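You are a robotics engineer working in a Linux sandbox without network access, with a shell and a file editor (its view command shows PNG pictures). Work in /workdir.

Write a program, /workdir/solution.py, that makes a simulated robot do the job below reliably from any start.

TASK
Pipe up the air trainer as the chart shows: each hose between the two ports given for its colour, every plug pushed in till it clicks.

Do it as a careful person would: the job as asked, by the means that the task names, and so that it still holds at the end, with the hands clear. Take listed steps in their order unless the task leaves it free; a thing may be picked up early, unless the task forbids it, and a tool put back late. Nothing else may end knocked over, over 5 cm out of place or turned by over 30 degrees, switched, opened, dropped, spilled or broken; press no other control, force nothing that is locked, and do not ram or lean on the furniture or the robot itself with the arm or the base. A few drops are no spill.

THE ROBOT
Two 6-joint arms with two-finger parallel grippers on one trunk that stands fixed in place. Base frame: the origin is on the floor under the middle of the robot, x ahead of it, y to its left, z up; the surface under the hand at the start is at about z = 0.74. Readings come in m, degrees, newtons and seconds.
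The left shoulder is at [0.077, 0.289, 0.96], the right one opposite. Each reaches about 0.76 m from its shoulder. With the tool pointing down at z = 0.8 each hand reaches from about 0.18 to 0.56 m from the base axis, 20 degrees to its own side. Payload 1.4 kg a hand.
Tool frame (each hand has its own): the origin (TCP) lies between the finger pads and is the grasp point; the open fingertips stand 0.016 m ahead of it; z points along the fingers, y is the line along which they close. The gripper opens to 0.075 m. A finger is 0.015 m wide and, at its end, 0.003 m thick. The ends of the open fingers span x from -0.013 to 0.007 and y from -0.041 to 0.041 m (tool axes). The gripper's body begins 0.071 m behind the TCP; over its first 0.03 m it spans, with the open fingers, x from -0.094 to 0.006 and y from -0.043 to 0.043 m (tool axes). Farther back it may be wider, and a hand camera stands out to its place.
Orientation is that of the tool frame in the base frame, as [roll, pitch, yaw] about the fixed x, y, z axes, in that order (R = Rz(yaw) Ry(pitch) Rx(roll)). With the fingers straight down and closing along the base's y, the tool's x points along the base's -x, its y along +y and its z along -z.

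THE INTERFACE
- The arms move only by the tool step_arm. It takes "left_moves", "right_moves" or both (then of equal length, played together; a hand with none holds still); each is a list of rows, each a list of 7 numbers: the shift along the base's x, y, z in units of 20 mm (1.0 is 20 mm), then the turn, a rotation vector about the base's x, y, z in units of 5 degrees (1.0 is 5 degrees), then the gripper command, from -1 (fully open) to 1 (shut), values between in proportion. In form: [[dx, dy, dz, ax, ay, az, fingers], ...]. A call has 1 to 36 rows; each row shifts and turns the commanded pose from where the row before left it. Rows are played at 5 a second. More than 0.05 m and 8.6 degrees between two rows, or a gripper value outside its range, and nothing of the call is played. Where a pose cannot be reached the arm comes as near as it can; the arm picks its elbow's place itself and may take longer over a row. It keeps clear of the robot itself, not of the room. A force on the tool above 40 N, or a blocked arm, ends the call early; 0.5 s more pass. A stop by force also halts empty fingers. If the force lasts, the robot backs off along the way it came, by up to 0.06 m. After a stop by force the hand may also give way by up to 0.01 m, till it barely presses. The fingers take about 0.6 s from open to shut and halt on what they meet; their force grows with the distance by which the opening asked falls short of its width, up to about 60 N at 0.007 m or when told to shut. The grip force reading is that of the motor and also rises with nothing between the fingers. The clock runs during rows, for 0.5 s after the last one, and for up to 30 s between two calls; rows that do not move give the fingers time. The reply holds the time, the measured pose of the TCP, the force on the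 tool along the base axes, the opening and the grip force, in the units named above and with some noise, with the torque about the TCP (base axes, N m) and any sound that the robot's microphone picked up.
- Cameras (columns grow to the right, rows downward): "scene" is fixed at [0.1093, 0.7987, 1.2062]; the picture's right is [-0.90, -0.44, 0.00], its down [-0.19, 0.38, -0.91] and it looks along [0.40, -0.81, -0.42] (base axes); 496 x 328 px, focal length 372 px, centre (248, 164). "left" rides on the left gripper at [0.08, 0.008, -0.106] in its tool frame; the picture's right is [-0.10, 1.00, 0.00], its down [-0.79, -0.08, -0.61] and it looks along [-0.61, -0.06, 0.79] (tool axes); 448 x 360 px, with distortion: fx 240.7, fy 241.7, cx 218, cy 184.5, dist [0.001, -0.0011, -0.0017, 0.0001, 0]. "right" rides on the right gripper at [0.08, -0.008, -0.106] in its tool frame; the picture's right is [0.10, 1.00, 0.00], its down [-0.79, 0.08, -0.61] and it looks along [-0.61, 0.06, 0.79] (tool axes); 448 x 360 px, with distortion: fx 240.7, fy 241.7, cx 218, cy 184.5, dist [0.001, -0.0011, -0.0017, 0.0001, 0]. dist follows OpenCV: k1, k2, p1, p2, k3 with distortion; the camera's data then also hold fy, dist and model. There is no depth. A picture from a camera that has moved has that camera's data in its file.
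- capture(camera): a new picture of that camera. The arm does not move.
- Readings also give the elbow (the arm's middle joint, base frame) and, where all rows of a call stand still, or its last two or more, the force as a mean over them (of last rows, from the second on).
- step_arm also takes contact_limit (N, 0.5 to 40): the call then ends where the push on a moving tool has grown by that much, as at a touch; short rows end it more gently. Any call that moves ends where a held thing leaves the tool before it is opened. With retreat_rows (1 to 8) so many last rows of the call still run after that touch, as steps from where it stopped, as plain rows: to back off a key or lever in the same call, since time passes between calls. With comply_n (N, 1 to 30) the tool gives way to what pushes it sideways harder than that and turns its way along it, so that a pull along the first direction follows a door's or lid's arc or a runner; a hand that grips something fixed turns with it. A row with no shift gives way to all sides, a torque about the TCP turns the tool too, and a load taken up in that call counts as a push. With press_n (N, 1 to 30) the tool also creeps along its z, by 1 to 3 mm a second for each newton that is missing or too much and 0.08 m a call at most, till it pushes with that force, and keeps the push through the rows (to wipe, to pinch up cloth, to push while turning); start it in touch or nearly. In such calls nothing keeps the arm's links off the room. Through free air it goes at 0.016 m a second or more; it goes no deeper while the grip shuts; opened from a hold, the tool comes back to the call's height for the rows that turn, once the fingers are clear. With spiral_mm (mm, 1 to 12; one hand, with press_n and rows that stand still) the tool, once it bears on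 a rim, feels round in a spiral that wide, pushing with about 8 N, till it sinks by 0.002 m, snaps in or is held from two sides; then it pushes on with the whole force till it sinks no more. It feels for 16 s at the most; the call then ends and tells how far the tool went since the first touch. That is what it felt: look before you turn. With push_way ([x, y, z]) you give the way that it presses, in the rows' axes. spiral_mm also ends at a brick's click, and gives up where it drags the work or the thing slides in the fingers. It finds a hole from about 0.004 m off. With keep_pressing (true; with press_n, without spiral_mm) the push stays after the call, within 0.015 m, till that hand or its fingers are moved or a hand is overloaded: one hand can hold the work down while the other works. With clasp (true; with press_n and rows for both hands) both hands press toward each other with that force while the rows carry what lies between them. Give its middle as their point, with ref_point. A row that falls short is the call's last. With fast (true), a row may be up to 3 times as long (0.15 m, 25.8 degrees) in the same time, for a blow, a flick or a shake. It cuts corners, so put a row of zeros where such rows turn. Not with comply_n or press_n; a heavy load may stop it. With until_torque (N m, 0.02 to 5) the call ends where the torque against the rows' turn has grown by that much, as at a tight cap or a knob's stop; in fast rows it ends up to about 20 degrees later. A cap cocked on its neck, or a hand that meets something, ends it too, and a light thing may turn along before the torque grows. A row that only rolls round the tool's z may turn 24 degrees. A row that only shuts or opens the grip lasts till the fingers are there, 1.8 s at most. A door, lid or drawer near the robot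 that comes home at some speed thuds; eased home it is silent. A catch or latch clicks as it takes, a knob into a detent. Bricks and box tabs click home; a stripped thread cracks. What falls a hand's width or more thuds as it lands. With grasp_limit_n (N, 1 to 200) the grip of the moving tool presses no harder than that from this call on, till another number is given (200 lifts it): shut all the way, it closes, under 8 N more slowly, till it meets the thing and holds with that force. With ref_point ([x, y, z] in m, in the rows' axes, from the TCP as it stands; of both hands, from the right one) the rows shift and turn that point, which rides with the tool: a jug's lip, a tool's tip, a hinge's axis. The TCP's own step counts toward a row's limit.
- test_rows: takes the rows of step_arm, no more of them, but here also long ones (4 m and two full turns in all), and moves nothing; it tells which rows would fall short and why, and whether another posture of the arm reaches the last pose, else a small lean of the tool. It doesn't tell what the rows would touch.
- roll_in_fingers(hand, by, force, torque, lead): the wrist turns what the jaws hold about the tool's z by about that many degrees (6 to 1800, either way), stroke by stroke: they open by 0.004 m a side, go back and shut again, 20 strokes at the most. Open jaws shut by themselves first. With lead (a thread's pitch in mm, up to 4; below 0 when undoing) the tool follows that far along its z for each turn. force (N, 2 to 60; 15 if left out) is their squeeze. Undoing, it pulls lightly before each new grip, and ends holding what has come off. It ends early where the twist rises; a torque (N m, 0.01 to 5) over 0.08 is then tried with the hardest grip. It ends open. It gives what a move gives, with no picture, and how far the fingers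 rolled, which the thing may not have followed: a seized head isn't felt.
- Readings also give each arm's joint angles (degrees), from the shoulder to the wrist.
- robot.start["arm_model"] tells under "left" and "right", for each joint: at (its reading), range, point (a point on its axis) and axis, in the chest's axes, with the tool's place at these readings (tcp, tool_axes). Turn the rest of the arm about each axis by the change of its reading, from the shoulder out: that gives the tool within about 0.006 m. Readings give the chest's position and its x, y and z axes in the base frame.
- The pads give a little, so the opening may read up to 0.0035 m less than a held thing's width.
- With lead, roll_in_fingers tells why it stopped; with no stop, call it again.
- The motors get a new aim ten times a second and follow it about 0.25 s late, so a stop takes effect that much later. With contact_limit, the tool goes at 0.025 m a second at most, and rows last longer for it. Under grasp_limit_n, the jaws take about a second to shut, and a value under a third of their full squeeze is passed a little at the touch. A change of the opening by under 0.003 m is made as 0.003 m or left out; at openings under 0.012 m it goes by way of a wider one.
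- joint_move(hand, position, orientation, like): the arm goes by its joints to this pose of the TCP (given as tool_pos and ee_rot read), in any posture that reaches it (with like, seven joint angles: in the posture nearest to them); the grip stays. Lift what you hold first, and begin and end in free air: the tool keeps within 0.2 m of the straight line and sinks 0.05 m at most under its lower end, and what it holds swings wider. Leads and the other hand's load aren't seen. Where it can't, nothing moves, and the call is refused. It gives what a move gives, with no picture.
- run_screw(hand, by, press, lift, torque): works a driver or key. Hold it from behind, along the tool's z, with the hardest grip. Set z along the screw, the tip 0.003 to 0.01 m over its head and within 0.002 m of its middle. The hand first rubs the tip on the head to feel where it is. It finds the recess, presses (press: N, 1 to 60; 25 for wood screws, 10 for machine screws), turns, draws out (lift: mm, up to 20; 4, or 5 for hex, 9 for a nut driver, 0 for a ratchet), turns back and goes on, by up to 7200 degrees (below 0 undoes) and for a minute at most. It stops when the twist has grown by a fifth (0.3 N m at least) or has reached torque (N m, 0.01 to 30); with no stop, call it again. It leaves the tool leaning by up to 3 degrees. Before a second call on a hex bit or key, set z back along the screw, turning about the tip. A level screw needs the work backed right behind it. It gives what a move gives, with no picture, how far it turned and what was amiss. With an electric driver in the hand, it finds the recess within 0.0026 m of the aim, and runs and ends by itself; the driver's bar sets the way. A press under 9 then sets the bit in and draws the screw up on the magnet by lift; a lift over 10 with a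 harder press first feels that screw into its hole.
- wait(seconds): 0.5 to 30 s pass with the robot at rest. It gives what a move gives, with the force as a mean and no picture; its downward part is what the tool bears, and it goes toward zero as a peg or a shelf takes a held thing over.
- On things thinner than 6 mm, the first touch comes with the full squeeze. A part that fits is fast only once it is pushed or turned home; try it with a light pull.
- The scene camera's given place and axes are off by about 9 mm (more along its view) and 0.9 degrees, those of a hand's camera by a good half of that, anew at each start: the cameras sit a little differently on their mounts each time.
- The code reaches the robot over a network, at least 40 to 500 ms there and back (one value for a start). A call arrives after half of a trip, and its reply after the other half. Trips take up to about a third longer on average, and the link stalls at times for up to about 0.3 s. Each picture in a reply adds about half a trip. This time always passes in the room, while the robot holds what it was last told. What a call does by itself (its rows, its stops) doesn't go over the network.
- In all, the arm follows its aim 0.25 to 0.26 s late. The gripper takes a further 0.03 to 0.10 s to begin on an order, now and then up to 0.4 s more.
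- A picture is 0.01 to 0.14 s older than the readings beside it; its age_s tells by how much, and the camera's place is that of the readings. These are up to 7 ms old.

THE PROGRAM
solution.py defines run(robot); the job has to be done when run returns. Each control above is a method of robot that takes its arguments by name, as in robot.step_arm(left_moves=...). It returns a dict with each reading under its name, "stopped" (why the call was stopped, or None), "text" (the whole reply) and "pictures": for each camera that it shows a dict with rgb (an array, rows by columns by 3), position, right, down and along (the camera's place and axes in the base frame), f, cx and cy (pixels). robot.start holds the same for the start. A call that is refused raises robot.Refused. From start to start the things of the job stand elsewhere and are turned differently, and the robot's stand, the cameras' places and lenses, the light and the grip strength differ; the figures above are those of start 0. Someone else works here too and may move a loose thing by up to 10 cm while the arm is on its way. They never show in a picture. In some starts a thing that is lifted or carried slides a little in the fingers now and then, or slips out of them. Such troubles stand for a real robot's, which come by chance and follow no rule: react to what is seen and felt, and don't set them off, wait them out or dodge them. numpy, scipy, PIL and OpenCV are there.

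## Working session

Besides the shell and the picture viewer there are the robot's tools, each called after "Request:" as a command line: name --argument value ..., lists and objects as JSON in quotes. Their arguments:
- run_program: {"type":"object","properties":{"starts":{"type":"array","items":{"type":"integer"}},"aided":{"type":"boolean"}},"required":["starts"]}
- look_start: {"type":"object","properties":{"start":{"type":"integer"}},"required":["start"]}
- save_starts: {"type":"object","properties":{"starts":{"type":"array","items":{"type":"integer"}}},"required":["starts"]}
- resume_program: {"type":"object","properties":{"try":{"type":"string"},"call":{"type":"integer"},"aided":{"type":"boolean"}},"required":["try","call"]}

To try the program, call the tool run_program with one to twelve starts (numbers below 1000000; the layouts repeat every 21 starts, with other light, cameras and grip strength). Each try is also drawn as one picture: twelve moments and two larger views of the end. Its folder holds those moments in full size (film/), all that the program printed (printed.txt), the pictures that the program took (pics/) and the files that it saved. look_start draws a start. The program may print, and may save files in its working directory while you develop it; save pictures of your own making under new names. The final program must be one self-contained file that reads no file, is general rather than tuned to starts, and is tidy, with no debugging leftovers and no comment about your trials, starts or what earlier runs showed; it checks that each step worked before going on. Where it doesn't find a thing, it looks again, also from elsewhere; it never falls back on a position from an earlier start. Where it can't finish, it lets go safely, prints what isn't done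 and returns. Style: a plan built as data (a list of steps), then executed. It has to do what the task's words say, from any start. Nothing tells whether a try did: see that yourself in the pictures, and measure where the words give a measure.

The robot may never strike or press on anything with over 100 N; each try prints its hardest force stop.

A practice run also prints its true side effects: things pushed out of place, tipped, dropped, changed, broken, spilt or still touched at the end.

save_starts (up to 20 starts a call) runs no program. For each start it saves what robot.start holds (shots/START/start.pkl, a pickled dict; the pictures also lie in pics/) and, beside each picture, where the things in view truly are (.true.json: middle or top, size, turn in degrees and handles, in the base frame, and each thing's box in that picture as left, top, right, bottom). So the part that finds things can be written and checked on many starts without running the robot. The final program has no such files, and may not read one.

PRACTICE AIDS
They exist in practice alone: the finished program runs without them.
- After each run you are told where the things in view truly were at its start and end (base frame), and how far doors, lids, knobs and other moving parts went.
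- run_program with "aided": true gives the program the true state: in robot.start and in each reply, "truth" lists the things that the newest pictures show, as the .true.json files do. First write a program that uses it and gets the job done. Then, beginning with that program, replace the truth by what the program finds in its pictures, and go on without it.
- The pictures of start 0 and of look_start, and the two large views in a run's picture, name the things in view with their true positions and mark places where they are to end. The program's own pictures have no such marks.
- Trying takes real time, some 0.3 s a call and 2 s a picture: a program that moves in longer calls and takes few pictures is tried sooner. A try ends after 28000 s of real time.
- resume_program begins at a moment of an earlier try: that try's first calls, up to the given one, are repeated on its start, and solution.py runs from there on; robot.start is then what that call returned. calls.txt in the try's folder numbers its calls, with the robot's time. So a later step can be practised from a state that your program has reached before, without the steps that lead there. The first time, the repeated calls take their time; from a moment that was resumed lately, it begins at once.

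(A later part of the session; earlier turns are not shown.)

```bash
cd /workdir && sed -n 295,345p src/g_job.py; cat dev/sum.py; cat dev/debug.py; cat dev/faults.py; cat build.sh; ls runs | tail -30
```

```text
            taker = self.other(holder)
            if holder.held is None:
                raise Trouble(f"the {colour} hose was dropped")
            if taker.held:
                self.let_hang(holder, taker, colour)
            elif norm(self.rig.true(holder).p - self.holding_pose(holder, colour).p) > 0.02:
                self.park(taker)
                self.rise([holder])
                self.rig.go({holder: [self.holding_pose(holder, colour)]}, 0.35)
            self.take_hanging(taker, colour)
        raise Trouble(f"the {colour} plugs cannot be taken the right way")

    def let_hang(self, holder, hand, colour):
        """The holder rises while the hand lowers its plug to where it will hang, and lets go of it there."""
        rig, ways, az = self.rig, self.abreast(), -72 * hand.outward
        R = tool(az, np.clip(angle_of(hand.held), 60, 80))
        ways[holder].append(self.holding_pose(holder, colour))
        ways[hand].append(Pose(self.hang_spot() + UP * 0.005 - R @ hand.held(MIDDLE), R))
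        rig.go(ways, 0.6)
        rig.grip(hand, WIDE)
        rig.go({hand: [rig.true(hand) + heading(az) * -0.05]}, 0.6)

    def circle(self, hand, az):
        """Takes the open hand round the hanging hose, at a distance, till it points toward az."""
        start = azimuth(self.hang_spot() - self.rig.true(hand).p)
        if norm(self.hang_spot() - self.rig.true(hand).p) < 0.06:
            start = azimuth(hand.read.R[:, 2])
        turns = [tool(a, 57) for a in np.linspace(start, az, int(abs(az - start) / 16) + 2)]
        hand.asked = WIDE
        self.rig.go({hand: [Pose(self.hang_spot() - R @ [0.018, 0, 0.1], R) for R in turns]})

    def at_rest(self, hand, view, colour):
        """A picture like this one, taken once nothing of that colour swings in it any more."""
        for _ in range(12):
            self.rig.wait(0.5)
            before, view = view, self.rig.capture(hand)
            change = cv2.GaussianBlur(tint(view.rgb, colour) - tint(before.rgb, colour), (0, 0), 2.5)
            if np.abs(change).max() < 0.2:
                break
            self.rig.wait(1.5)
        return view

    def side_grasp(self, hand, plug, hose):
        """The plug's frame turned with x along the best way to it, and the tool pose for taking it that way.

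        The pose is within reach, and the palm stays clear of the hose, which passes through the given point.
        """
        rig, options = self.rig, []
        for az in np.arange(10.0, 101, 5):
            frame = plug_at(plug(MIDDLE), plug.R[:, 2], heading(-az * hand.outward))
            for angle in (54, 58, 62, 66):
import sys,glob,re
for f in sorted(glob.glob('/workdir/runs/%s*/trace.txt'%sys.argv[1]),key=lambda f:int(re.findall(r'start(\d+)',f)[0])):
    print('==',f.split('/')[-2]); row=''; pushes=0
    for l in open(f):
        w=l.split(); 
        if len(w)<4: print(l.rstrip()[:200]); continue
        if w[2]=='>' and w[3] in('pick_up','unplug'): row+='\n %s %s %s:'%(w[0],w[3],w[4])
        elif w[2]=='<' and w[3]=='side_grasp':
            g=re.search(r'\[(\w)\w+\] = \[P\(.*? el(\d+)\)',l).groups(); side=g[0].upper(); row+=' %s t%s'%(side,g[1])
        elif w[2]=='<' and w[3]=='take_hanging': row+=re.search(side+r'\(.*? (a\d+)',l).group(1)
        elif w[2]=='>' and w[3] in ('plug_in','press_home'): row+=' |%s %s'%(w[0],w[3][:2]); pushes=0
        elif w[2]=='<' and w[3]=='tip_offset': row+='.'; tip=re.search(r'= (\[.*?\])',l).group(1)
        elif w[2]=='<' and w[3]=='feel_in': row+=('T' if 'True' in l else 'F')+tip.replace(' ','')
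        elif w[2]=='<' and w[3]=='push': row+='p'
        elif w[2]=='<' and w[3]=='sink': row+=('T' if 'True' in l else 'F')+tip.split(',')[-1].strip(' ]')
        elif w[2]=='!': row+='*' if 'snap' in l else ' !%s:%s '%(w[0],(re.search(r'at \d+ N',l) or re.search(r"heard: [a-z, ]+",l) or re.search(r'! .{60}',l) or re.search('!.*',l)).group(0))
        elif w[2]=='X': 
            if w[3] in 'fetch hand_over plug_in press_home find_trainer calibrate inspect put_down clear_hands'.split(): row+='\n   X %s '%w[0]+re.split(r' [LR]\(| <',l[l.index('X')+2:])[0].strip()+'\n   '
        elif w[2] in('FAULT','REFUSED','limit','real','Traceback') : row+=' [%s]'%l.strip()[:150]
    print(row)


# ---- development wrapper
import pickle, time, traceback, functools, sys
class Spy:
    def __init__(s, robot):
        s.r, s.start, s.Refused = robot, robot.start, robot.Refused
        s.log = [('start', {}, robot.start)]; s.t = robot.start.get('t'); s.truth = robot.start.get('truth') or []; s.t0 = time.time(); s.last=robot.start
    def __getattr__(s, name):
        def call(**kw):
            try: r = getattr(s.r, name)(**kw)
            except s.Refused as e:
                say('   REFUSED', str(e)[:200]); raise
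            s.log.append((name, kw, r))
            if 't' in r: s.t = r['t']; s.last=r
            if r.get('truth'): s.truth = r['truth']
            h = [l for l in r['text'].split('\n') if 'heard' in l or 'out of reach' in l]
            if h or (r.get('stopped') and 'contact_limit' not in kw): say('   !', sys._getframe(2).f_code.co_name, [x[:150] for x in h], (r.get('stopped') or '')[:150])
            if len(s.log) > MAXCALLS: raise KeyboardInterrupt
            return r
        return call
MAXCALLS = 1200
FAILS = []; MAXFAILS = 6
SPY = None
OUT = []; VIEWS = []
def say(*a):
    OUT.append('%d %.0fs ' % (len(SPY.log) - 1, SPY.t) + ' '.join(str(x) for x in a))
def fmt(x):
    if isinstance(x, Hand): return x.side
    if isinstance(x, Grasp): return 'G(%.2f %s %s lean %d turn %d)' % (x.merit, x.hand.side, fmt(x.plug), x.lean, x.turn)
    if isinstance(x, Pose): return 'P(%.0f %.0f %.0f az%.0f el%.0f)' % (*(x.p * 1e3), azimuth(x.R[:, 2]), np.degrees(np.arccos(abs(x.R[2,2])-1e-12)))
    if isinstance(x, dict): return '{' + ' '.join(fmt(k) + ':' + fmt(v) for k, v in x.items()) + '}'
    if isinstance(x, np.ndarray) and x.ndim == 1: return str((x * 1e3).round(1).tolist())
    if isinstance(x, np.ndarray): return 'R'
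    if isinstance(x, View): return ''
    if isinstance(x, float): return '%.4g' % x
    if isinstance(x, (list, tuple)): return '[' + ' '.join(fmt(v) for v in x) + ']'
    return str(x)
COL = ['red']
def plugs():
    return ' '.join('<%s t%s>' % (' '.join('%.0f' % (c * 1e3) for c in t['centre']), t.get('tilt')) for t in SPY.truth if t['name'] == COL[0] + ' hose plug')
def holds(job):
    out=[]
    for h in job.hands:
        if h.held:
            p=job.rig.true(h)*h.held
            out.append('%s(%s t%.0f a%.0f g%.1f)'%(h.side[0].upper(),' '.join('%.0f'%c for c in p([0,0,.025])*1e3),np.degrees(np.arccos(np.clip(p.R[2,2],-1,1))),angle_of(h.held),h.gap*1e3))
    return ' '.join(out)
TOP = {step[0] for stage in PLAN for step in stage} | {'find_trainer'}
def trace(cls, name, before=False):
    f = getattr(cls, name, None)
    if f is None: return
    @functools.wraps(f)
    def g(self, *a, **k):
        if name in TOP and a and a[0] in CHART: COL[0] = a[0]
        n0 = len(SPY.log); mark = len(OUT)
        if before: say('>', name, *[fmt(x) for x in a])
        try: r = f(self, *a, **k)
        except Trouble as e:
            say('X', name, e, holds(self), plugs())
            if name in TOP and sys._getframe(1).f_code.co_name == 'carry_out':
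                FAILS.append('%s: %s' % (name, e))
                if len(FAILS) >= MAXFAILS: raise KeyboardInterrupt
            raise
        if before and len(SPY.log) == n0: del OUT[mark:]; return r
        say('<', name, '' if before else fmt([x for x in a if isinstance(x,(Hand,str))]), '=', fmt(r), holds(self), plugs())
        return r
    setattr(cls, name, g)
for n in TOP | set('take_hanging let_hang pick_up unplug'.split()): trace(Job, n, True)
for n in 'feel_in push sink tip_offset approach standby straddle pull_out close_on side_grasp at_rest line_up'.split(): trace(Job, n)
_hose_at = hose_at
def hose_at(views, colour, guess):
    r = _hose_at(views, colour, guess); say('  hose', fmt(guess), fmt(r - guess)); return r
_sight = Rig.sight
def sight(self, hand, view, fit):
    c = view.camera; _sight(self, hand, view, fit); d = c.offset_to(view.camera); e = view.camera.offset_to(self.board() * fit.pose.inv())
    say('  sight', hand.side, '%.2f %d' % (fit.share, fit.count), 'ok' if view.trainer else 'REJECTED', fmt(d[:3]), np.degrees(d[3:]).round(1), 'left', fmt(e[:3]), np.degrees(e[3:]).round(1))
Rig.sight = sight
_capture = Rig.capture
def capture(self, hand):
    v = _capture(self, hand); VIEWS.append((len(SPY.log) - 1, hand.side, v, SPY.log[-1][2], hand.held, self.mount(hand), self.board(), sys._getframe(1).f_code.co_name + '<' + sys._getframe(2).f_code.co_name, COL[0])); return v
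Rig.capture = capture
_play = Rig.play
def play(self, aims, **o):
    r = _play(self, aims, **o)
    caller = sys._getframe(1).f_code.co_name
    hand = next(iter(aims))
    if caller in ('push', 'touch_down'): say('    ', caller, fmt(self.true(hand).p), 'F', SPY.last[hand.side + '_contact_force'], plugs())
    return r
Rig.play = play
_run = run
def run(robot):
    global SPY
    SPY = Spy(robot)
    try:
        _run(SPY)
    except KeyboardInterrupt:
        say('limit')
    except Exception:
        say(traceback.format_exc()); print(OUT[-1][-600:])
    finally:
        say('real %.0f' % (time.time() - SPY.t0))
        open('trace.txt', 'w').write('\n'.join(OUT) + '\n')
        pr = lambda p: p and (p.p, p.R)
        pickle.dump([dict(i=i, side=s, pic=r['pictures'][s], gap=v.gap, cam=pr(v.camera), truth=r.get('truth'), held=pr(h), mount=pr(m), board=pr(b), trainer=pr(v.trainer), who=w, colour=c) for i, s, v, r, h, m, b, w, c in VIEWS], open('views.pkl', 'wb'))
        pickle.dump([(n, kw, {k: v for k, v in r.items() if k != 'pictures'}) if i else (n, kw, r) for i, (n, kw, r) in enumerate(SPY.log)], open('log.pkl', 'wb'))
        print(OUT[-1])


# ---- development only: the fingers let go on purpose, to try the recovery
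FAULT = {}
def fault(job, kind, colour):
    if not FAULT:
        h = int(sum(abs(x) for x in SPY.start['left_joint angles']) * 10 + 0.5)
        FAULT.update(kind=KINDS[h % len(KINDS)], colour=list(CHART)[h // len(KINDS) % 4]); say('FAULT plan', FAULT)
    if (kind, colour) == (FAULT['kind'], FAULT['colour']):
        FAULT['kind'] = 'done'
        for hand in job.hands:
            if hand.held: say('FAULT', kind, hand.side); job.rig.grip(hand, 0.03); job.rig.grip(hand, 0)
KINDS = ['second', 'whole']
_press_home = Job.press_home
def press_home(self, colour, port):
    try: _press_home(self, colour, port)
    except Trouble as e: raise
    fault(self, 'second', colour)
Job.press_home = press_home
_take_hanging = Job.take_hanging
def take_hanging(self, hand, colour):
    fault(self, 'whole', colour); _take_hanging(self, hand, colour)
Job.take_hanging = take_hanging
#!/bin/bash
# build.sh [debug files...]
cat src/*.py "$@" > solution.py
python3 -m pyflakes solution.py 2>/dev/null; python3 -c "compile(open('solution.py').read(),'s','exec')"
012_start1
012_start13
012_start19
012_start3
012_start4
012_start9
013_start0
014_start0
015_start0
015_start1
015_start2
015_start3
016_start0
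016_start1
016_start2
016_start3
017_start0
017_start2
018_start0
018_start1
018_start2
018_start3
019_start0
019_start1
019_start2
019_start3
020_start4
020_start5
020_start6
020_start7
```

```bash
cd /workdir && cat src/c_view.py src/d_board.py src/e_plug.py
```

```text
# ---------------------------------------------------------------- pictures

class View:
    """A white-balanced picture from a hand's camera, with its lens."""

    def __init__(self, picture, gap):
        rgb = picture["rgb"].astype(np.float32)
        upper = rgb[:len(rgb) // 2].reshape(-1, 3)
        grey = upper[(upper.mean(1) > 60) & (upper.max(1) < 245) & (np.ptp(upper, axis=1) < 0.45 * upper.mean(1))]
        self.rgb = rgb * np.float32(145 / np.median(grey, axis=0) if len(grey) > 500 else 1)
        self.size = np.array(rgb.shape[1::-1])
        self.focal = np.array([picture["f"], picture.get("fy", picture["f"])])
        self.centre = np.array([picture["cx"], picture["cy"]])
        self.dist = picture.get("dist", [0] * 5)
        axes = np.array([picture["right"], picture["down"], picture["along"]]).T
        self.stated = Pose(picture["position"], Rotation.from_matrix(axes).as_matrix())
        self.gap = gap

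    def _bend(self, xy):
        k1, k2, p1, p2, k3 = self.dist
        x, y = xy[..., 0], xy[..., 1]
        r = x * x + y * y
        radial = r * (k1 + r * (k2 + r * k3))
        return np.stack([x * radial + 2 * p1 * x * y + p2 * (r + 2 * x * x),
                         y * radial + 2 * p2 * x * y + p1 * (r + 2 * y * y)], -1)

    def pixels(self, points):
        """Where points given in the camera's frame show."""
        xy = points[..., :2] / np.maximum(points[..., 2:], 0.005)
        return (xy + self._bend(np.clip(xy, -1.5, 1.5))) * self.focal + self.centre

    def rays(self, uv):
        xy = (np.asarray(uv, float) - self.centre) / self.focal
        return np.concatenate([xy - self._bend(xy), np.ones_like(xy[..., :1])], -1)

    def shows(self, uv, margin=3):
        """Whether these pixels lie in the picture and not behind the hand's own fingers."""
        x, y = np.moveaxis((uv - self.centre) / self.focal, -1, 0)
        aside = np.abs(x) - self.gap * 3.4
        hidden = (y > -0.15) & (aside < 0.08 + 0.75 * (y + 0.15)) & ((aside > -0.06) | (y > 0.4))
        return np.all((uv > margin) & (uv < self.size - 1 - margin), -1) & ~hidden


def sample(image, uv):
    """The image's values at a two-dimensional array of pixel positions."""
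    uv = np.float32(uv)
    return cv2.remap(image, uv[..., 0], uv[..., 1], cv2.INTER_LINEAR)


def box(x0, x1, y0, y1):
    return np.array([[x0, y0], [x1, y0], [x1, y1], [x0, y1]], float)


def disc(x, y, radius, sides=16):
    return heading(np.arange(sides) * 360 / sides)[:, :2] * radius + [x, y]


class Shape:
    """A thing made of upright prisms, whose pose in a camera's frame is found from its outlines.

    A part is (outline, bottom, top in mm, its value in the feature image, whether its edges are looked for).
    """

    def __init__(self, parts, background):
        self.planes, self.bounds, edges = [], [], []
        for index, (outline, z0, z1, _, wanted) in enumerate(parts):
            low, high = (np.c_[outline, np.full(len(outline), z)] / 1000 for z in (z0, z1))
            sides = unit(np.cross(np.roll(low, -1, 0) - low, UP))
            self.planes.append(np.r_[np.c_[sides, dot(sides, low)], [[0, 0, 1, z1 / 1000], [0, 0, -1, -z0 / 1000]]])
            self.bounds.append([low.min(0), high.max(0)])
            for i in range(len(outline) if wanted else 0):
                for a, b, face in ((low[i - 1], low[i], -UP), (high[i - 1], high[i], UP), (low[i], high[i], sides[i])):
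                    n = round(norm(b - a) / (0.0015 if len(outline) > 4 else 0.004))
                    edges += [np.r_[a + (b - a) * (k + 0.5) / n, unit(b - a), sides[i - 1], face, index]
                              for k in range(n)]
        edges = np.array(edges)
        self.points, self.along, self.face1, self.face2 = np.split(edges[:, :12], 4, 1)
        self.part = edges[:, 12].astype(int)
        self.values = np.array([part[3] for part in parts] + [background], float)

    def first_hit(self, origin, rays):
        """Index of the part that each ray meets first, -1 for none."""
        best, hit = np.full(len(rays), np.inf), np.full(len(rays), -1)
        for index, planes in enumerate(self.planes):
            slope = rays @ planes[:, :3].T + 1e-12
            t = (planes[:, 3] - planes[:, :3] @ origin) / slope
            enter, leave = np.where(slope < 0, t, 0).max(1), np.where(slope > 0, t, np.inf).min(1)
            nearer = (enter < leave) & (enter < best)
            best[nearer], hit[nearer] = enter[nearer], index
        return hit

    def outline(self, view, pose):
        """Visible outline points, their pixels, their outward normals there and the step in value across them."""
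        eye, local = pose.inv().p, pose(self.points)
        uv = view.pixels(local)
        rim = dot(self.face1, self.points - eye) * dot(self.face2, self.points - eye) < 0
        keep = np.flatnonzero(rim & (local[:, 2] > 0.03) & view.shows(uv))
        points, uv = self.points[keep], uv[keep]
        normal = unit(view.pixels(pose(points + 1e-4 * self.along[keep])) - uv)[:, ::-1] * [1, -1]
        outward = view.pixels(pose(points + 1e-4 * (self.face1 + self.face2)[keep])) - uv
        normal *= np.sign(dot(normal, outward))[:, None]
        inner, outer = (self.first_hit(eye, view.rays(uv + normal * d) @ pose.R) for d in (-0.7, 1.5))
        step = self.values[outer] - self.values[inner]
        good = (inner == self.part[keep]) & (norm(step) > 50)
        return points[good], uv[good], normal[good], unit(step[good])

    def search(self, view, image, pose, reach):
        """The few poses, turned about the camera by up to reach pixels, that best lay the outlines on edges."""
        _, uv, normal, step = (a[::2] for a in self.outline(view, pose))
        if len(uv) < 20:
            return []
        smooth = cv2.GaussianBlur(image, (0, 0), 2.0)
        slopes = np.dstack([cv2.Sobel(smooth, cv2.CV_32F, *d) / 8 for d in ((1, 0), (0, 1))])
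        slopes /= 6 + norm(slopes)[..., None]
        wanted = np.c_[step * normal[:, :1], step * normal[:, 1:]]
        turns = np.arange(-reach, reach + 1, 3) / view.focal[0]
        grid = np.array([[a, b, c] for a in turns for b in turns for c in np.radians([-5, -2.5, 0, 2.5, 5])])
        score = dot(sample(slopes, view.pixels(view.rays(uv) @ rotv(-grid))), wanted).sum(1)
        found = []
        for _ in range(3):
            best = grid[score.argmax()]
            found.append(Pose(np.zeros(3), rotv(best)) * pose)
            score[norm((grid - best)[:, :2]) < 0.04] = -np.inf
        return found

    def edges(self, view, image, pose, reach):
        """For each outline point: pixels to the image's nearest edge, its weight, and the pixels per nudge."""
        points, uv, normal, step = self.outline(view, pose)
        if not len(points):
            return np.zeros((0, 8))
        t = np.arange(-reach - 1.5, reach + 1.6, 0.5)
        profile = dot(np.atleast_3d(sample(image, uv[:, None] + normal[:, None] * t[:, None])), step[:, None])
        slope, t = profile[:, 4:] - profile[:, :-4], t[2:-2]
        peaks = (slope[:, 1:-1] >= slope[:, :-2]) & (slope[:, 1:-1] > slope[:, 2:])
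        worth = peaks * np.tanh(slope[:, 1:-1] / 45) * np.exp(-0.5 * (t[1:-1] / reach) ** 2)
        k = worth.argmax(1) + 1
        a, b, c = (slope[np.arange(len(k)), k + d] for d in (-1, 0, 1))
        offset = t[k] + 0.25 * np.clip((c - a) / np.maximum(2 * b - a - c, 1e-6), -1, 1)
        J = [dot(view.pixels(pose.nudged(e * 1e-5)(points)) - uv, normal) / 1e-5 for e in np.eye(6)]
        return np.array([offset, np.where(worth.max(1) > 0.2, np.tanh(b / 45), 0), *J]).T

    def refine(self, sights, pose, spread, reaches):
        """Pulls the outlines onto the edges of each (view, image, camera).

        spread tells how far each of the pose's six freedoms may be off.
        """
        prior, stiffness = pose, np.diag(1 / np.square(spread))
        for reach in reaches:
            edges = np.vstack([self.edges(view, image, camera.inv() * pose, reach) for view, image, camera in sights])
            if len(edges) < 12:
                return Fit(pose, 0.0, 0, np.diag(np.square(spread)))
            offset, weight, J, move = edges[:, 0], edges[:, 1], edges[:, 2:], np.zeros(6)
            for _ in range(5):
                w = weight / (1 + ((offset - J @ move) / (0.3 * reach)) ** 2) ** 2
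                information = J.T * w @ J + stiffness
                move = np.linalg.solve(information, J.T * w @ offset - stiffness @ prior.offset_to(pose))
            pose = pose.nudged(move)
        fits = (np.abs(offset - J @ move) < reach / 2) & (weight > 0.3)
        return Fit(pose, fits.mean(), int(fits.sum()), np.linalg.inv(information))


Fit = namedtuple("Fit", "pose share count covariance")


# ---------------------------------------------------------------- the trainer

# Its own frame: the origin is on the table under the plate's middle, x points to the rear, y to the supply.
PORTS = {name: np.array([x, y, 62]) / 1000 for name, (x, y) in {
    "supply A": (45, 170), "supply B": (-45, 170), "button IN": (-55, 85), "button OUT": (-55, -5),
    "cylinder IN": (-55, -85), "main valve PILOT": (50, 20), "main valve IN": (50, -35),
    "main valve OUT": (50, -90)}.items()}
BUTTON = np.array([-55, 40, 62]) / 1000


def contrasts(rgb):
    """Brightness, blueness and greenness."""
    return np.float32(rgb) @ np.float32([[0.33, 0.33, 0.33], [-0.7, -0.3, 1.0], [-0.7, 1.0, -0.3]]).T


def trainer_shape():
    black, dark, grey, metal, white = contrasts(np.outer([27, 60, 140, 172, 240], np.ones(3)))
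    navy, collar, teal, copper = contrasts([(15, 35, 120), (45, 95, 205), (45, 190, 150), (190, 100, 50)])
    parts = [(box(-100, 100, -225, 225), 0, 18, metal, False),
             (box(-69, -41, -176, -101.5), 24, 50, metal, False),
             (box(-71.5, -38.5, -189.7, -175.5), 18, 51.5, black, True),
             (box(43, 57, -132, -110.5), 31, 45, copper, False),
             (disc(-55, 40, 14.5), 51.5, 60.5, grey, False), (disc(-55, 40, 10), 60.5, 61.8, teal, True),
             (disc(0, 170, 14), 51.5, 58.4, dark, False), (disc(0, 170, 13.2), 58.4, 58.5, white, True)]
    parts += [(box(x - 3.3, x + 3.3, -225, 225), 18, 18.05, dark, True) for x in (-50, 0, 50)]
    for block in ([-77.5, 77.5, 150.4, 189.6], [-73.5, -36.5, -23.5, 103.5],
                  [31.5, 68.5, -110.5, 40.5], [-73.5, -36.5, -101.5, -68.5]):
        parts += [(box(*np.add(block, [-4, 4, -4, 4])), 18, 25.2, navy, True), (box(*block), 25.2, 51.5, black, True)]
    for x, y, z in np.array(list(PORTS.values())) * 1000:
        parts += [(disc(x, y, 7.8, 8), 51.5, z - 4, dark, False), (disc(x, y, 7.6), z - 4, z, collar, True)]
    return Shape(parts, grey)


TRAINER = trainer_shape()


def fit_trainer(view, guesses, reach):
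    """The trainer's pose in the camera's frame, sought near the guesses; None if it does not show well."""
    image = cv2.GaussianBlur(contrasts(view.rgb), (0, 0), 0.6)
    fits = [TRAINER.refine([(view, image, ORIGIN)], pose, [0.03] * 3 + [0.08] * 3, (8, 6, 4, 3, 2, 2))
            for guess in guesses for pose in TRAINER.search(view, image, guess, reach)]
    return max((fit for fit in fits if fit.share > 0.6 and fit.count > 90),
               key=lambda fit: fit.share * fit.count ** 0.5, default=None)


# ---------------------------------------------------------------- the plugs

# A plug's own frame: the origin is at its tip, z runs toward the hose; lying down, x points up.
STEM, SLEEVE_FROM, SLEEVE_TO, PLUG_LENGTH, PLUG_RADIUS = 0.015, 0.022, 0.042, 0.050, 0.007
PLUG = Shape([(disc(0, 0, 7), 15, 22, [0], False), (disc(0, 0, 6.8), 22, 42, [100], True),
              (disc(0, 0, 3), 42, 50, [100], False)], [0])
MIDDLE = UP * (SLEEVE_FROM + SLEEVE_TO) / 2
HUES = {"red": (3, 105), "yellow": (50, 125), "green": (134, 72), "blue": (-142, 95), "teal": (165, 95)}


def tint(rgb, colour):
    """How much of that colour each pixel has: about 1 on a plug's sleeve, 0 on anything else."""
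    hue, strength = HUES[colour]
    chroma = rgb @ np.float32([[0.816, -0.408, -0.408], [0, 0.707, -0.707], [0, 0, 0]]).T @ rotv(UP * np.radians(hue))
    return np.float32(np.clip((chroma[..., 0] - 2 * np.maximum(np.abs(chroma[..., 1]) - 5, 0)) / strength, 0, 1.5))


def plug_at(middle, axis, facing=UP):
    """The frame of a plug with its sleeve's middle here, its hose leaving along the axis and x nearest to facing."""
    y = unit(np.cross(axis, facing) + [0, 1e-9, 0])
    return Pose(middle - axis * MIDDLE[2], np.c_[np.cross(y, axis), y, axis])


def in_fingers(angle, ahead, along):
    """The pose of a held plug in the tool frame.

    Its axis makes that angle with the fingers and passes so far ahead of the TCP, so far along from its tip.
    """
    R = tool(0, angle).T
    return Pose(R @ [ahead, 0, -along], R)


def angle_of(held):
    return np.degrees(np.arctan2(-held.R[0, 2], -held.R[2, 2]))


def squeezed(held):
    """Where a plug between the fingers comes to lie when they shut."""
    R = tool(0, angle_of(held)).T
    return Pose(held(MIDDLE) * [1, 0, 1] - R @ MIDDLE, R)


def upright(held, tip, az):
    """The tool pose, pointing toward az, that holds the plug upright with its tip here."""
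    return Pose(tip, rotv(UP * np.radians(az))) * held.inv()


def fit_plug(views, colour, guess):
    spread = [0.008, 0.008, 0.008, 0.3, 0.3, 0.001] if len(views) > 1 else [0.0002, 0.01, 0.01, 0.3, 0.005, 0.001]
    sights = [(view, cv2.GaussianBlur(tint(view.rgb, colour), (0, 0), 0.6) * 150, view.camera) for view in views]
    fit = PLUG.refine(sights, guess, spread, (5, 4, 3, 2.5, 2.5))
    return fit.pose if fit.share > 0.65 and fit.count > 16 * len(views) else None


def coloured(view, colour):
    """A function that tells for a grid of points how surely that colour shows there."""
    mask, camera = np.clip(2 * tint(view.rgb, colour) - 0.4, 0, 1), view.camera.inv()

    def at(points):
        local = camera(points.reshape(len(points), -1, 3))
        return (sample(mask, view.pixels(local)) * (norm(local) < 0.6)).reshape(points.shape[:-1])
    return at


def lattice(*span):
    return np.stack(np.meshgrid(*(np.arange(-s, s + 1e-6, 0.002) for s in span), indexing="ij"), -1)


def find_plugs(views, colour, grid, axes, facing=UP):
    """The plugs of that colour that all views agree on, with sleeves on the grid; clearest first.

    For a single view the grid is a plane, square to facing, in which the plugs are taken to lie.
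    """
    masks = [coloured(view, colour) for view in views]
    blobs = ndimage.gaussian_filter(np.min([mask(grid) for mask in masks], 0), 1.75)
    # (along, across, weight): coloured sleeve and hose, nothing coloured beside them or on the metal end
    marks = np.array([(s, w, 1 / 9) for s in (-7, 0, 7) for w in (-4, 0, 4)] + [(s, 0, 1 / 8) for s in (13, 17)]
                     + [(s, w, -1 / 8) for s in (-7, 0, 7) for w in (-11, 11)] + [(16, w, -1 / 8) for w in (-7, 7)]
                     + [(s, w, -1 / 8) for s in (-14, -18) for w in (-3, 0, 3)])
    shifts = np.arange(-0.008, 0.009, 0.002)[:, None, None] * axes
    guesses = []
    for middle in grid[(blobs == ndimage.maximum_filter(blobs, 7)) & (blobs > 0.55)][:200]:
        score = 0
        for view, mask in zip(views, masks):
            across = unit(np.cross(axes, middle - view.camera.p))
            pattern = (marks[:, :1] * axes[:, None] + marks[:, 1:2] * across[:, None]) / 1000
            score = score + mask(middle + shifts[:, :, None] + pattern) @ marks[:, 2] / len(views)
        best = np.exp(25 * (score - score.max()))
        axis = unit(best.sum(0) @ axes)
        guesses.append((score.max(), plug_at(middle + np.tensordot(best, shifts) / best.sum(), axis, facing)))
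    found = []
    for score, guess in sorted(guesses, key=lambda pair: -pair[0])[:6]:
        plug = fit_plug(views, colour, guess) if score > 0.55 else None
        if plug and all(norm(plug(MIDDLE) - other(MIDDLE)) > 0.01 for other in found):
            found.append(plug)
    return found


def hose_at(views, colour, guess):
    """Where the hose passes through the level of the guess."""
    grid = guess + lattice(0.05, 0.05, 0)
    seen = np.min([coloured(view, colour)(grid) for view in views], 0)
    seen = ndimage.gaussian_filter(seen, 1) + 0.1 - 1.5 * norm(grid - guess)
    return grid.reshape(-1, 3)[seen.argmax()]


def lying_plugs(view, colour, height):
    """The plugs whose axes lie level at that height."""
    grid = np.r_[view.camera.p[:2], height] + lattice(0.4, 0.4, 0)
    return find_plugs([view], colour, grid, heading(np.arange(0, 360, 6.0)))


def plugs_near(views, colour, centre, span):
    """The plugs that hang or lie in any way near the centre, from two or more views."""
    rise = np.linspace(-0.5, 1, 500)
    axes = heading(np.arange(len(rise)) * 137.508) * np.sqrt(1 - rise ** 2)[:, None] + np.outer(rise, UP)
    return find_plugs(views, colour, centre + lattice(*span), axes)


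def plug_again(view, colour, plug):
    """A known plug as it shows in a picture taken along its x, or None."""
    found = find_plugs([view], colour, plug(MIDDLE + lattice(0, 0.02, 0.02)), plug.R[:, 2][None], plug.R[:, 0])
    return next(iter(found), None)


def sleeve_start(view, plug, colour):
    """How far along its axis a plug lies from this pose in the camera's frame; None if no such plug shows."""
    side = unit(plug.inv().p * [1, 1, 0])
    along = np.arange(-0.014, 0.014, 0.00025)
    points = (side * PLUG_RADIUS + np.outer(along + SLEEVE_FROM, UP)
              + np.array([-0.002, 0, 0.002])[:, None, None] * np.cross(UP, side))
    profile = sample(tint(view.rgb, colour), view.pixels(plug(points))).mean(0)
    profile = np.minimum(profile, np.percentile(profile, 85))
    rise = np.convolve(np.pad(profile, 12, "edge"), np.r_[np.ones(12), 0, -np.ones(12)] / 12, "valid")
    return along[rise.argmax()] if rise.max() > 0.15 else None


def fingertip(view, near):
    """Pixel of the dark fingertip near this one, if it stands against a plain, light ground."""
    x, y = np.round(near).astype(int) - 22
    patch = cv2.resize(view.rgb[y:y + 45, x:x + 45].max(2), None, fx=4, fy=4, interpolation=cv2.INTER_CUBIC)
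    dark, light = np.percentile(patch[-20:], 8), np.median(patch[:80])
    labels = cv2.connectedComponents(np.uint8(patch < (dark + light) / 2))[1]
    finger = labels == np.bincount(labels[-1], minlength=2)[1:].argmax() + 1
    rows, columns = np.nonzero(finger)
    if light < dark + 40 or not len(rows) or not 8 < rows.min() < 150:
        return None
    top = rows.min()
    if not (10 < finger[top + 10].sum() < 45 and finger[top + 28].sum() < 75):
        return None
    return (np.array([columns[rows < top + 12].mean(), top]) + 0.5) / 4 - 0.5 + [x, y]
```

```bash
cd /workdir && python3 dev/sum.py 020 | cut -c1-400
```

```text
== 020_start4
700 1076s limit

 18 pick_up red: [26 52s FAULT plan {'kind': 'whole', 'colour': 'blue'}] L t7a66 R t12a66 |81 pl.....T[1.7,-1.7,-3.5]p.p.p. !109:at 46 N p...T-9.0 |116 pr !122:! play ['left hand out of reach, approached as far as the arm  
   X 122 press_home an arm was stopped while it was lining up
    |122 prpppppp
   X 151 press_home the red plug is not in main valve PILOT
    L t19a58 |178 pl..T[-3.0,3.7,-3.6]p.p.p.p.p...T-8.3 !212:! play ["left hand out of reach, approached as far as the arm   |212 pr !213:! play ['left hand out of reach, approached as far as the arm  
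   X 213 press_home an arm was stopped while it was lining up
    |213 prpppp !230:at 46 N pp !234:! play ["left hand out of reach, approached as far as the arm  
   X 248 press_home the fingers missed the red plug
    |248 pr
   X 253 press_home the red plug is not in main valve PILOT
   
 257 pick_up blue:
   X 274 fetch no blue plug is to be seen that a hand can take
   
 274 pick_up blue: [285 445s FAULT whole left] !286:heard: thud 
   X 295 hand_over the hanging blue plug is not to be seen
   
 296 pick_up blue: R t14a58 L t17a54 |367 pl.......F[-5.9,9.6,-9.7].p.p...F[-5.9,-12.1,-7.4].p.p...T[-0.5,-1.0,-4.1]p...T-10.0 |436 pr*p |448 pl...T[-0.4,0.8,-3.7]p.p.p.p. !475:at 50 N p...T-8.2 |483 pr*p
 494 pick_up yellow: L t6a66 R t19a65 |555 pl....T[-0.5,-2.5,-4.4]p...T-10.2 |581 prp*p |595 pl....T[1.5,-0.8,-3.6]p.p...T-9.7 |622 pr*p
 634 pick_up green: R t13a54 L t16 !697:! play ['left hand out of reach, approached as far as the arm  
   X 697 hand_over an arm was stopped while it was lining up
    !698:! play ['left hand out of reach, approached as far as the arm  
   X 698 hand_over an arm was stopped on its way
    !699:! play ['left hand out of reach, approached as far as the arm  
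   X 699 hand_over an arm was stopped on its way
    !700:! play ['left hand out of reach, approached as far as the arm  
   X 700 hand_over an arm was stopped on its way
    [700 1076s real 3337]
== 020_start5
755 1309s limit

 18 pick_up red: [26 58s FAULT plan {'kind': 'second', 'colour': 'blue'}] L t8a62 R t8a63 |69 pl....T[0.8,-0.2,-4.2]p.p.p.p...T-10.0 |99 prpp* !113:at 40 N p !114:at 40 N 
   X 114 press_home a pose is out of reach
    |114 pr
   X 114 press_home a pose is out of reach
    |114 pr
   X 114 press_home a pose is out of reach
    |114 pr
   X 114 press_home a pose is out of reach
    |114 pr
   X 114 press_home a pose is out of reach
   
 118 pick_up blue:
   X 127 fetch the fingers met something above the table
   
 127 pick_up blue: R t3a54 L t14a58 |208 pl.....T[0.3,0.2,-3.1]p...T-8.3 |234 prp*p [247 440s FAULT second left] |249 pl
   X 249 plug_in the blue plug is not held ready
   
 250 unplug blue:.p.p.p.p.p.p.p.p. !288:at 40 N p. !291:heard: pop p. L t21a53 R t29a54 |374 pl.....T[0.8,1.7,-2.9]p.p.p.p.p...T-8.2 |413 prpp !426:! play ["right hand out of reach, approached as far as the arm p !428:at 60 N p*p
   X 432 press_home a pose is out of reach
    |432 pr
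   X 432 press_home a pose is out of reach
    |432 pr
   X 432 press_home a pose is out of reach
   
 436 pick_up yellow: L t12a58 R t18a66 |502 pl....T[0.5,-0.5,-3.4]p.p.p...T-10.7 |532 prp*p |546 pl...T[-0.4,0.4,-3.1]p...T-8.7 |568 prppppppp*p
 596 pick_up green: R t16a54 L t7a62 |654 pl...T[-1.5,-1.5,-3.3]p...T-9.4 |675 prp*p |688 pl....T[-0.1,0.5,-3.0] !705:at 47 N p.p.*pT-7.6 |712 pr
 713 unplug red:.p.p.p.p.p.p.p. !748:heard: pop p. !752:at 40 N 
   X 752 hand_over an arm was stopped on its way
    !753:at 40 N 
   X 753 hand_over an arm was stopped on its way
    !754:at 40 N 
   X 754 hand_over an arm was stopped on its way
    !755:at 40 N 
   X 755 hand_over an arm was stopped on its way
    [755 1309s real 4851]
== 020_start6

 18 pick_up red: [27 58s FAULT plan {'kind': 'whole', 'colour': 'red'}] [27 58s FAULT whole right] !28:heard: thud, thud 
   X 37 hand_over the hanging red plug is not to be seen
   
 38 pick_up red: R t14a54 L t16a54 |123 pl....T[1.0,-0.7,-4.0]p...T-9.0 |145 prp*p |157 pl...T[1.2,0.6,-4.0]p.p...T-8.7 |180 prp*p
 193 pick_up blue: R t3a58 L t18
   X 266 hand_over the hanging blue plug has moved
    L t11a58 |283 pl....T[0.8,1.2,-5.0]p...T-9.2 |308 prp*p |322 pl...T[0.4,0.2,-3.4]p.p.p...T-9.5 |348 prp*p
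 362 pick_up yellow: L t5a66 R t14a66 |426 pl....T[1.1,-0.1,-2.9]p...T-8.0 |451 prp*p |464 pl...T[-0.2,0.4,-2.9]p.p.p...T-10.4 |493 prp*p
 507 pick_up green: R t17a54 L t9a66 |570 pl.....T[0.4,0.2,-3.2]p.p.p...T-9.0 |602 prp*p |615 pl......T[1.3,-0.6,-3.3]p.p.p...T-9.0 |649 prp*p [661 1153s real 3836]
== 020_start7
604 909s limit

 18 pick_up red: [26 52s FAULT plan {'kind': 'second', 'colour': 'green'}]
   X 34 hand_over the hanging red plug is not to be seen
    L t2a54 R t6a55 |82 pl..T[-2.9,3.4,-3.6]p.p.p...T-9.1 |109 prpppppppp*p |142 pl..T[-6.9,-3.9,-8.0]p...F-10.3.p.p...F[-7.5,-8.5,-7.6].p....T[4.3,2.8,-3.3]p...T-9.5 |207 prp*p
 219 pick_up blue: R t3a54 L t17a62 |289 pl........F[2.6,1.1,0.1].........F[3.1,1.2,0.3].......F[-5.4,11.0,-9.3].p.p......T[1.0,1.0,-3.8]p...T-8.5 |394 prp*p !405:! play ["right hand out of reach, approached as far as the arm  |406 pl..T[-2.8,2.7,-3.5]p.p.p...T-8.4 |430 prppppppp*p
 464 pick_up yellow: L t7a54 R t23 !545:! play ['right hand out of reach, approached as far as the arm 
   X 545 hand_over an arm was stopped while it was lining up
    R t22 !562:! play ['right hand out of reach, approached as far as the arm 
   X 562 hand_over an arm was stopped while it was lining up
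    R t23 !576:! play ['right hand out of reach, approached as far as the arm 
   X 576 hand_over an arm was stopped while it was lining up
    R t23 !590:! play ['right hand out of reach, approached as far as the arm 
   X 590 hand_over an arm was stopped while it was lining up
    R t23 !604:! play ['right hand out of reach, approached as far as the arm 
   X 604 hand_over an arm was stopped while it was lining up
    [604 909s real 3108]
```

```bash
cd /workdir && cat > dev/oor.py <<'E'
import pickle,sys,glob,re
for d in sorted(glob.glob('/workdir/runs/%s*'%sys.argv[1])):
    try: log=pickle.load(open(d+'/log.pkl','rb'))
    except Exception: continue
    print('==',d)
    for i,(n,kw,r) in enumerate(log):
        t=r.get('text','')
        if i and 'out of reach' in t:
            l=[x for x in t.split('\n') if 'out of reach' in x][0]
            print(i,list(kw), l[:420]); print('      L',r['left_joint angles'],'R',r['right_joint angles'])
E
python3 dev/oor.py 020
```

```text
== /workdir/runs/020_start4
122 ['left_moves'] left hand out of reach, approached as far as the arm can: row 1 (row 1: the arm is stretched; short by 0.008 m and 1.0 degrees)
      L [25.3, 78.8, 0.0, 17.5, 64.6, 77.2, -22.1] R [21.2, 16.2, 0.0, 128.4, -31.9, 84.6, 0.7]
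212 ['left_moves'] left hand out of reach, approached as far as the arm can: row 1 (row 1: the arm can't take that pose from this posture; short by 0.0 m and 7.0 degrees)
      L [22.3, 52.4, 0.0, 76.7, 8.3, 68.7, -15.7] R [21.3, 16.1, 0.0, 128.6, -31.2, 84.4, 0.3]
213 ['left_moves'] left hand out of reach, approached as far as the arm can: row 5 (row 5: the arm is stretched; short by 0.002 m and 3.0 degrees)
      L [25.4, 76.3, 0.0, 20.4, 55.0, 77.6, -14.1] R [21.3, 16.1, 0.0, 128.6, -31.5, 84.1, 0.6]
234 ['left_moves'] left hand out of reach, approached as far as the arm can: row 1 (row 1: the arm can't take that pose from this posture; short by 0.0 m and 3.0 degrees)
      L [23.3, 53.3, 0.0, 67.2, 30.7, 80.6, -13.7] R [21.3, 16.1, 0.0, 128.6, -31.5, 84.2, 0.9]
697 ['left_moves'] left hand out of reach, approached as far as the arm can: row 4 (row 4: the arm would meet the other arm; short by 0.005 m and 0.0 degrees)
      L [56.3, 14.9, 0.0, 123.7, 9.2, 130.9, 18.6] R [37.8, -10.7, 0.0, 131.0, -24.1, 64.8, -100.2]
698 ['left_moves'] left hand out of reach, approached as far as the arm can: row 1 (row 1: the arm would meet the other arm; short by 0.028 m and 8.0 degrees)
      L [56.3, 15.0, 0.0, 123.7, 8.8, 130.9, 18.3] R [37.8, -10.7, 0.0, 131.0, -24.1, 64.8, -100.2]
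699 ['left_moves'] left hand out of reach, approached as far as the arm can: row 1 (row 1: the arm would meet the other arm; short by 0.028 m and 8.0 degrees)
      L [56.3, 15.0, 0.0, 123.7, 8.8, 130.9, 18.3] R [37.8, -10.7, 0.0, 131.0, -24.1, 64.8, -100.2]
700 ['left_moves'] left hand out of reach, approached as far as the arm can: row 1 (row 1: the arm would meet the other arm; short by 0.028 m and 8.0 degrees)
      L [56.3, 15.0, 0.0, 123.7, 8.8, 130.9, 18.3] R [37.8, -10.7, 0.0, 131.0, -24.1, 64.8, -100.2]
== /workdir/runs/020_start5
426 ['right_moves'] right hand out of reach, approached as far as the arm can: row 8 (row 8: the arm can't take that pose from this posture; short by 0.005 m and 0.0 degrees)
      L [18.4, 16.4, 0.0, 116.3, -11.6, 88.3, -7.5] R [24.8, 76.7, 0.0, 13.6, 66.3, 76.5, -28.1]
== /workdir/runs/020_start6
== /workdir/runs/020_start7
405 ['right_moves'] right hand out of reach, approached as far as the arm can: row 1 (row 1: the arm can't take that pose from this posture; short by 0.0 m and 3.0 degrees)
      L [-1.6, 14.6, 0.0, 125.1, -19.2, 65.8, -12.8] R [34.9, 62.6, 0.0, 50.1, 23.1, 84.3, -7.3]
545 ['right_moves'] right hand out of reach, approached as far as the arm can: row 5 (row 5: the arm would meet the other arm; short by 0.004 m and 0.0 degrees)
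      L [35.5, -9.3, 0.0, 126.6, -22.6, 60.0, -103.2] R [59.0, 13.0, 0.0, 120.8, 3.2, 132.0, 7.9]
562 ['right_moves'] right hand out of reach, approached as far as the arm can: row 4 (row 4: the arm would meet the other arm; short by 0.007 m and 0.0 degrees)
      L [35.6, -9.3, 0.0, 126.6, -22.6, 59.7, -103.2] R [59.0, 11.2, 0.0, 122.2, 3.2, 131.6, 8.8]
576 ['right_moves'] right hand out of reach, approached as far as the arm can: row 4 (row 4: the arm would meet the other arm; short by 0.005 m and 0.0 degrees)
      L [35.5, -9.3, 0.0, 126.6, -22.6, 59.8, -103.2] R [59.2, 11.9, 0.0, 120.6, 6.3, 131.3, 9.3]
590 ['right_moves'] right hand out of reach, approached as far as the arm can: row 4 (row 4: the arm would meet the other arm; short by 0.004 m and 0.0 degrees)
      L [35.6, -9.3, 0.0, 126.6, -22.8, 59.8, -103.2] R [59.0, 11.9, 0.0, 121.3, 4.3, 131.8, 8.7]
604 ['right_moves'] right hand out of reach, approached as far as the arm can: row 4 (row 4: the arm would meet the other arm; short by 0.007 m and 0.0 degrees)
      L [35.6, -9.3, 0.0, 126.6, -22.8, 59.7, -103.2] R [59.1, 11.6, 0.0, 121.1, 5.3, 131.5, 9.0]
```

```bash
cd /workdir && ls runs/020_start7 runs/020_start7/film | head -60; cat dev/m.py; sed -n '/^464 /,/^546 /p' runs/020_start7/trace.txt | grep -v sight | cut -c1-260
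```

```text
runs/020_start7:
calls.txt
film
film.png
log.pkl
pics
printed.txt
solution.py
trace.txt
views.pkl

runs/020_start7/film:
00_0s.png
01_45s.png
02_71s.png
03_114s.png
04_169s.png
05_211s.png
06_292s.png
07_366s.png
08_507s.png
09_698s.png
10_781s.png
11_909s.png
exec(open('/workdir/dev/lib.py').read())
load_src(globals())
run=sorted(glob.glob('runs/'+sys.argv[1]+'*'))[-1]
V=get_views(run)
ids=[int(a) for a in sys.argv[2].split(',')] if ',' in sys.argv[2] else [i for i in V if int(sys.argv[2].split('-')[0])<=i<=int(sys.argv[2].split('-')[1])]
ims=[]
for i in ids:
    v=V[i]; im=np.ascontiguousarray(v.raw[...,::-1]).copy()
    cv2.putText(im,'%d %s %s'%(i,v.side,v.who),(4,14),0,0.45,(0,255,255),1); ims.append(im)
c=int(sys.argv[3]) if len(sys.argv)>3 else 4
while len(ims)%c: ims.append(ims[0]*0)
cv2.imwrite('tmp/m1.png',np.vstack([np.hstack(ims[k:k+c]) for k in range(0,len(ims),c)]))
print(ids)
464 710s < press_home  = None  <580 65 812 t0> <574 270 812 t2>
464 710s > fetch yellow
464 710s > pick_up yellow
471 720s      touch_down [456.8, -283.1, 758.1] F [9.8, -0.8, -3.3] <453 -280 747 t90> <433 -332 747 t90>
472 722s < close_on [right yellow] = None R(451 -281 747 t90 a80 g13.0) <453 -280 747 t90> <433 -332 747 t90>
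474 734s < pick_up  = None R(463 -338 1147 t98 a80 g13.0) <460 -335 1151 t97> <466 -357 884 t18>
474 734s < fetch  = None R(463 -338 1147 t98 a80 g13.0) <460 -335 1151 t97> <466 -357 884 t18>
474 734s > hand_over yellow
475 740s > take_hanging left yellow
503 774s < at_rest [left yellow] =  R(417 -18 1147 t98 a80 g13.0) <414 -16 1150 t98> <365 21 876 t7>
507 778s < at_rest [left yellow] =  R(417 -18 1147 t98 a80 g13.0) <414 -16 1150 t98> <365 21 876 t7>
507 778s   hose [368.1, 16.9, 997.4] [14.0, -16.0, 0.0]
507 778s < side_grasp [left] = [P(367 26 853 az-80 el7) P(363 28 890 az-52 el48)] R(417 -18 1147 t98 a80 g13.0) <414 -16 1150 t98> <365 21 876 t7>
512 784s < at_rest [left yellow] =  R(417 -18 1148 t98 a80 g13.0) <414 -16 1150 t98> <365 21 876 t7>
514 788s < close_on [left yellow] = None L(369 24 877 t7 a54 g13.0) R(417 -18 1148 t98 a80 g13.0) <414 -16 1150 t98> <367 22 877 t8>
515 788s < take_hanging  = None L(369 24 877 t7 a54 g13.0) R(417 -18 1148 t98 a80 g13.0) <414 -16 1150 t98> <367 22 877 t8>
515 788s > let_hang left right yellow
519 802s < let_hang  = None L(424 -12 1141 t94 a54 g13.0) <368 -10 893 t21> <421 -14 1141 t94>
519 802s > take_hanging right yellow
523 806s < at_rest [right yellow] =  L(424 -12 1141 t94 a54 g13.0) <374 -25 893 t26> <421 -15 1141 t94>
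539 825s < at_rest [right yellow] =  L(424 -13 1142 t94 a54 g13.0) <371 -18 893 t23> <421 -15 1142 t94>
539 825s   hose [371.9, 1.8, 1008.3] [24.0, -22.0, 0.0]
539 825s < side_grasp [right] = [P(380 -25 869 az108 el23) P(369 -14 903 az7 el55)] L(424 -13 1142 t94 a54 g13.0) <371 -18 893 t23> <421 -15 1142 t94>
544 830s < at_rest [right yellow] =  L(424 -13 1142 t94 a54 g13.0) <371 -18 894 t23> <421 -15 1142 t94>
545 833s    ! play ['right hand out of reach, approached as far as the arm can: row 5 (row 5: the arm would meet the other arm; short by 0.004 m and 0.0 degrees)'] 
545 833s X take_hanging an arm was stopped while it was lining up L(425 -12 1145 t95 a54 g13.0) <376 -13 895 t23> <423 -13 1145 t95>
545 833s X hand_over an arm was stopped while it was lining up L(425 -12 1145 t95 a54 g13.0) <376 -13 895 t23> <423 -13 1145 t95>
545 833s > hand_over yellow
545 833s > take_hanging right yellow
552 842s < at_rest [right yellow] =  L(424 -13 1145 t95 a54 g13.0) <373 -17 895 t23> <421 -15 1145 t95>
556 847s < at_rest [right yellow] =  L(424 -13 1145 t95 a54 g13.0) <372 -18 895 t23> <421 -15 1145 t95>
556 847s   hose [370.1, -0.0, 1011.4] [26.0, -22.0, 0.0]
556 847s < side_grasp [right] = [P(378 -25 872 az107 el22) P(367 -16 905 az8 el54)] L(424 -13 1145 t95 a54 g13.0) <372 -18 895 t23> <421 -15 1145 t95>
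561 853s < at_rest [right yellow] =  L(424 -13 1145 t95 a54 g13.0) <372 -18 895 t23> <421 -15 1145 t95>
562 854s    ! play ['right hand out of reach, approached as far as the arm can: row 4 (row 4: the arm would meet the other arm; short by 0.007 m and 0.0 degrees)'] 
562 854s X take_hanging an arm was stopped while it was lining up L(424 -13 1145 t95 a54 g13.0) <372 -18 895 t23> <421 -15 1145 t95>
562 854s X hand_over an arm was stopped while it was lining up L(424 -13 1145 t95 a54 g13.0) <372 -18 895 t23> <421 -15 1145 t95>
562 854s > hand_over yellow
562 854s > take_hanging right yellow
566 860s < at_rest [right yellow] =  L(424 -13 1145 t95 a54 g13.0) <372 -18 895 t23> <421 -15 1145 t95>
570 865s < at_rest [right yellow] =  L(424 -13 1145 t95 a54 g13.0) <372 -18 895 t23> <421 -15 1145 t95>
570 865s   hose [369.8, 0.5, 1011.4] [26.0, -22.0, 0.0]
570 865s < side_grasp [right] = [P(377 -26 872 az104 el23) P(366 -16 906 az7 el54)] L(424 -13 1145 t95 a54 g13.0) <372 -18 895 t23> <421 -15 1145 t95>
575 871s < at_rest [right yellow] =  L(424 -13 1145 t95 a54 g13.0) <372 -18 895 t23> <421 -15 1145 t95>
576 873s    ! play ['right hand out of reach, approached as far as the arm can: row 4 (row 4: the arm would meet the other arm; short by 0.005 m and 0.0 degrees)'] 
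576 873s X take_hanging an arm was stopped while it was lining up L(424 -13 1145 t95 a54 g13.0) <373 -17 895 t23> <422 -14 1145 t95>
576 873s X hand_over an arm was stopped while it was lining up L(424 -13 1145 t95 a54 g13.0) <373 -17 895 t23> <422 -14 1145 t95>
576 873s > hand_over yellow
576 873s > take_hanging right yellow
580 878s < at_rest [right yellow] =  L(424 -13 1146 t95 a54 g13.0) <373 -17 896 t23> <422 -15 1146 t96>
584 883s < at_rest [right yellow] =  L(424 -13 1146 t95 a54 g13.0) <373 -18 896 t23> <422 -15 1146 t96>
584 883s   hose [370.3, 0.5, 1012.5] [26.0, -22.0, 0.0]
584 883s < side_grasp [right] = [P(378 -25 873 az107 el23) P(367 -15 907 az8 el54)] L(424 -13 1146 t95 a54 g13.0) <373 -18 896 t23> <422 -15 1146 t96>
589 889s < at_rest [right yellow] =  L(424 -13 1145 t95 a54 g13.0) <373 -18 896 t23> <421 -15 1146 t96>
590 891s    ! play ['right hand out of reach, approached as far as the arm can: row 4 (row 4: the arm would meet the other arm; short by 0.004 m and 0.0 degrees)'] 
590 891s X take_hanging an arm was stopped while it was lining up L(424 -13 1145 t95 a54 g13.0) <373 -18 896 t23> <421 -15 1146 t96>
590 891s X hand_over an arm was stopped while it was lining up L(424 -13 1145 t95 a54 g13.0) <373 -18 896 t23> <421 -15 1146 t96>
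590 891s > hand_over yellow
590 891s > take_hanging right yellow
594 896s < at_rest [right yellow] =  L(424 -13 1145 t95 a54 g13.0) <373 -18 896 t23> <421 -15 1146 t96>
598 902s < at_rest [right yellow] =  L(424 -13 1145 t95 a54 g13.0) <372 -18 896 t23> <421 -15 1146 t96>
598 902s   hose [370.1, 0.4, 1012.2] [26.0, -22.0, 0.0]
598 902s < side_grasp [right] = [P(377 -26 873 az105 el23) P(366 -16 906 az7 el54)] L(424 -13 1145 t95 a54 g13.0) <372 -18 896 t23> <421 -15 1146 t96>
603 907s < at_rest [right yellow] =  L(424 -13 1145 t95 a54 g13.0) <372 -18 896 t23> <421 -15 1146 t96>
604 909s    ! play ['right hand out of reach, approached as far as the arm can: row 4 (row 4: the arm would meet the other arm; short by 0.007 m and 0.0 degrees)'] 
604 909s X take_hanging an arm was stopped while it was lining up L(424 -13 1145 t95 a54 g13.0) <372 -18 896 t23> <421 -15 1146 t96>
604 909s X hand_over an arm was stopped while it was lining up L(424 -13 1145 t95 a54 g13.0) <372 -18 896 t23> <421 -15 1146 t96>
604 909s limit
604 909s real 3108
```

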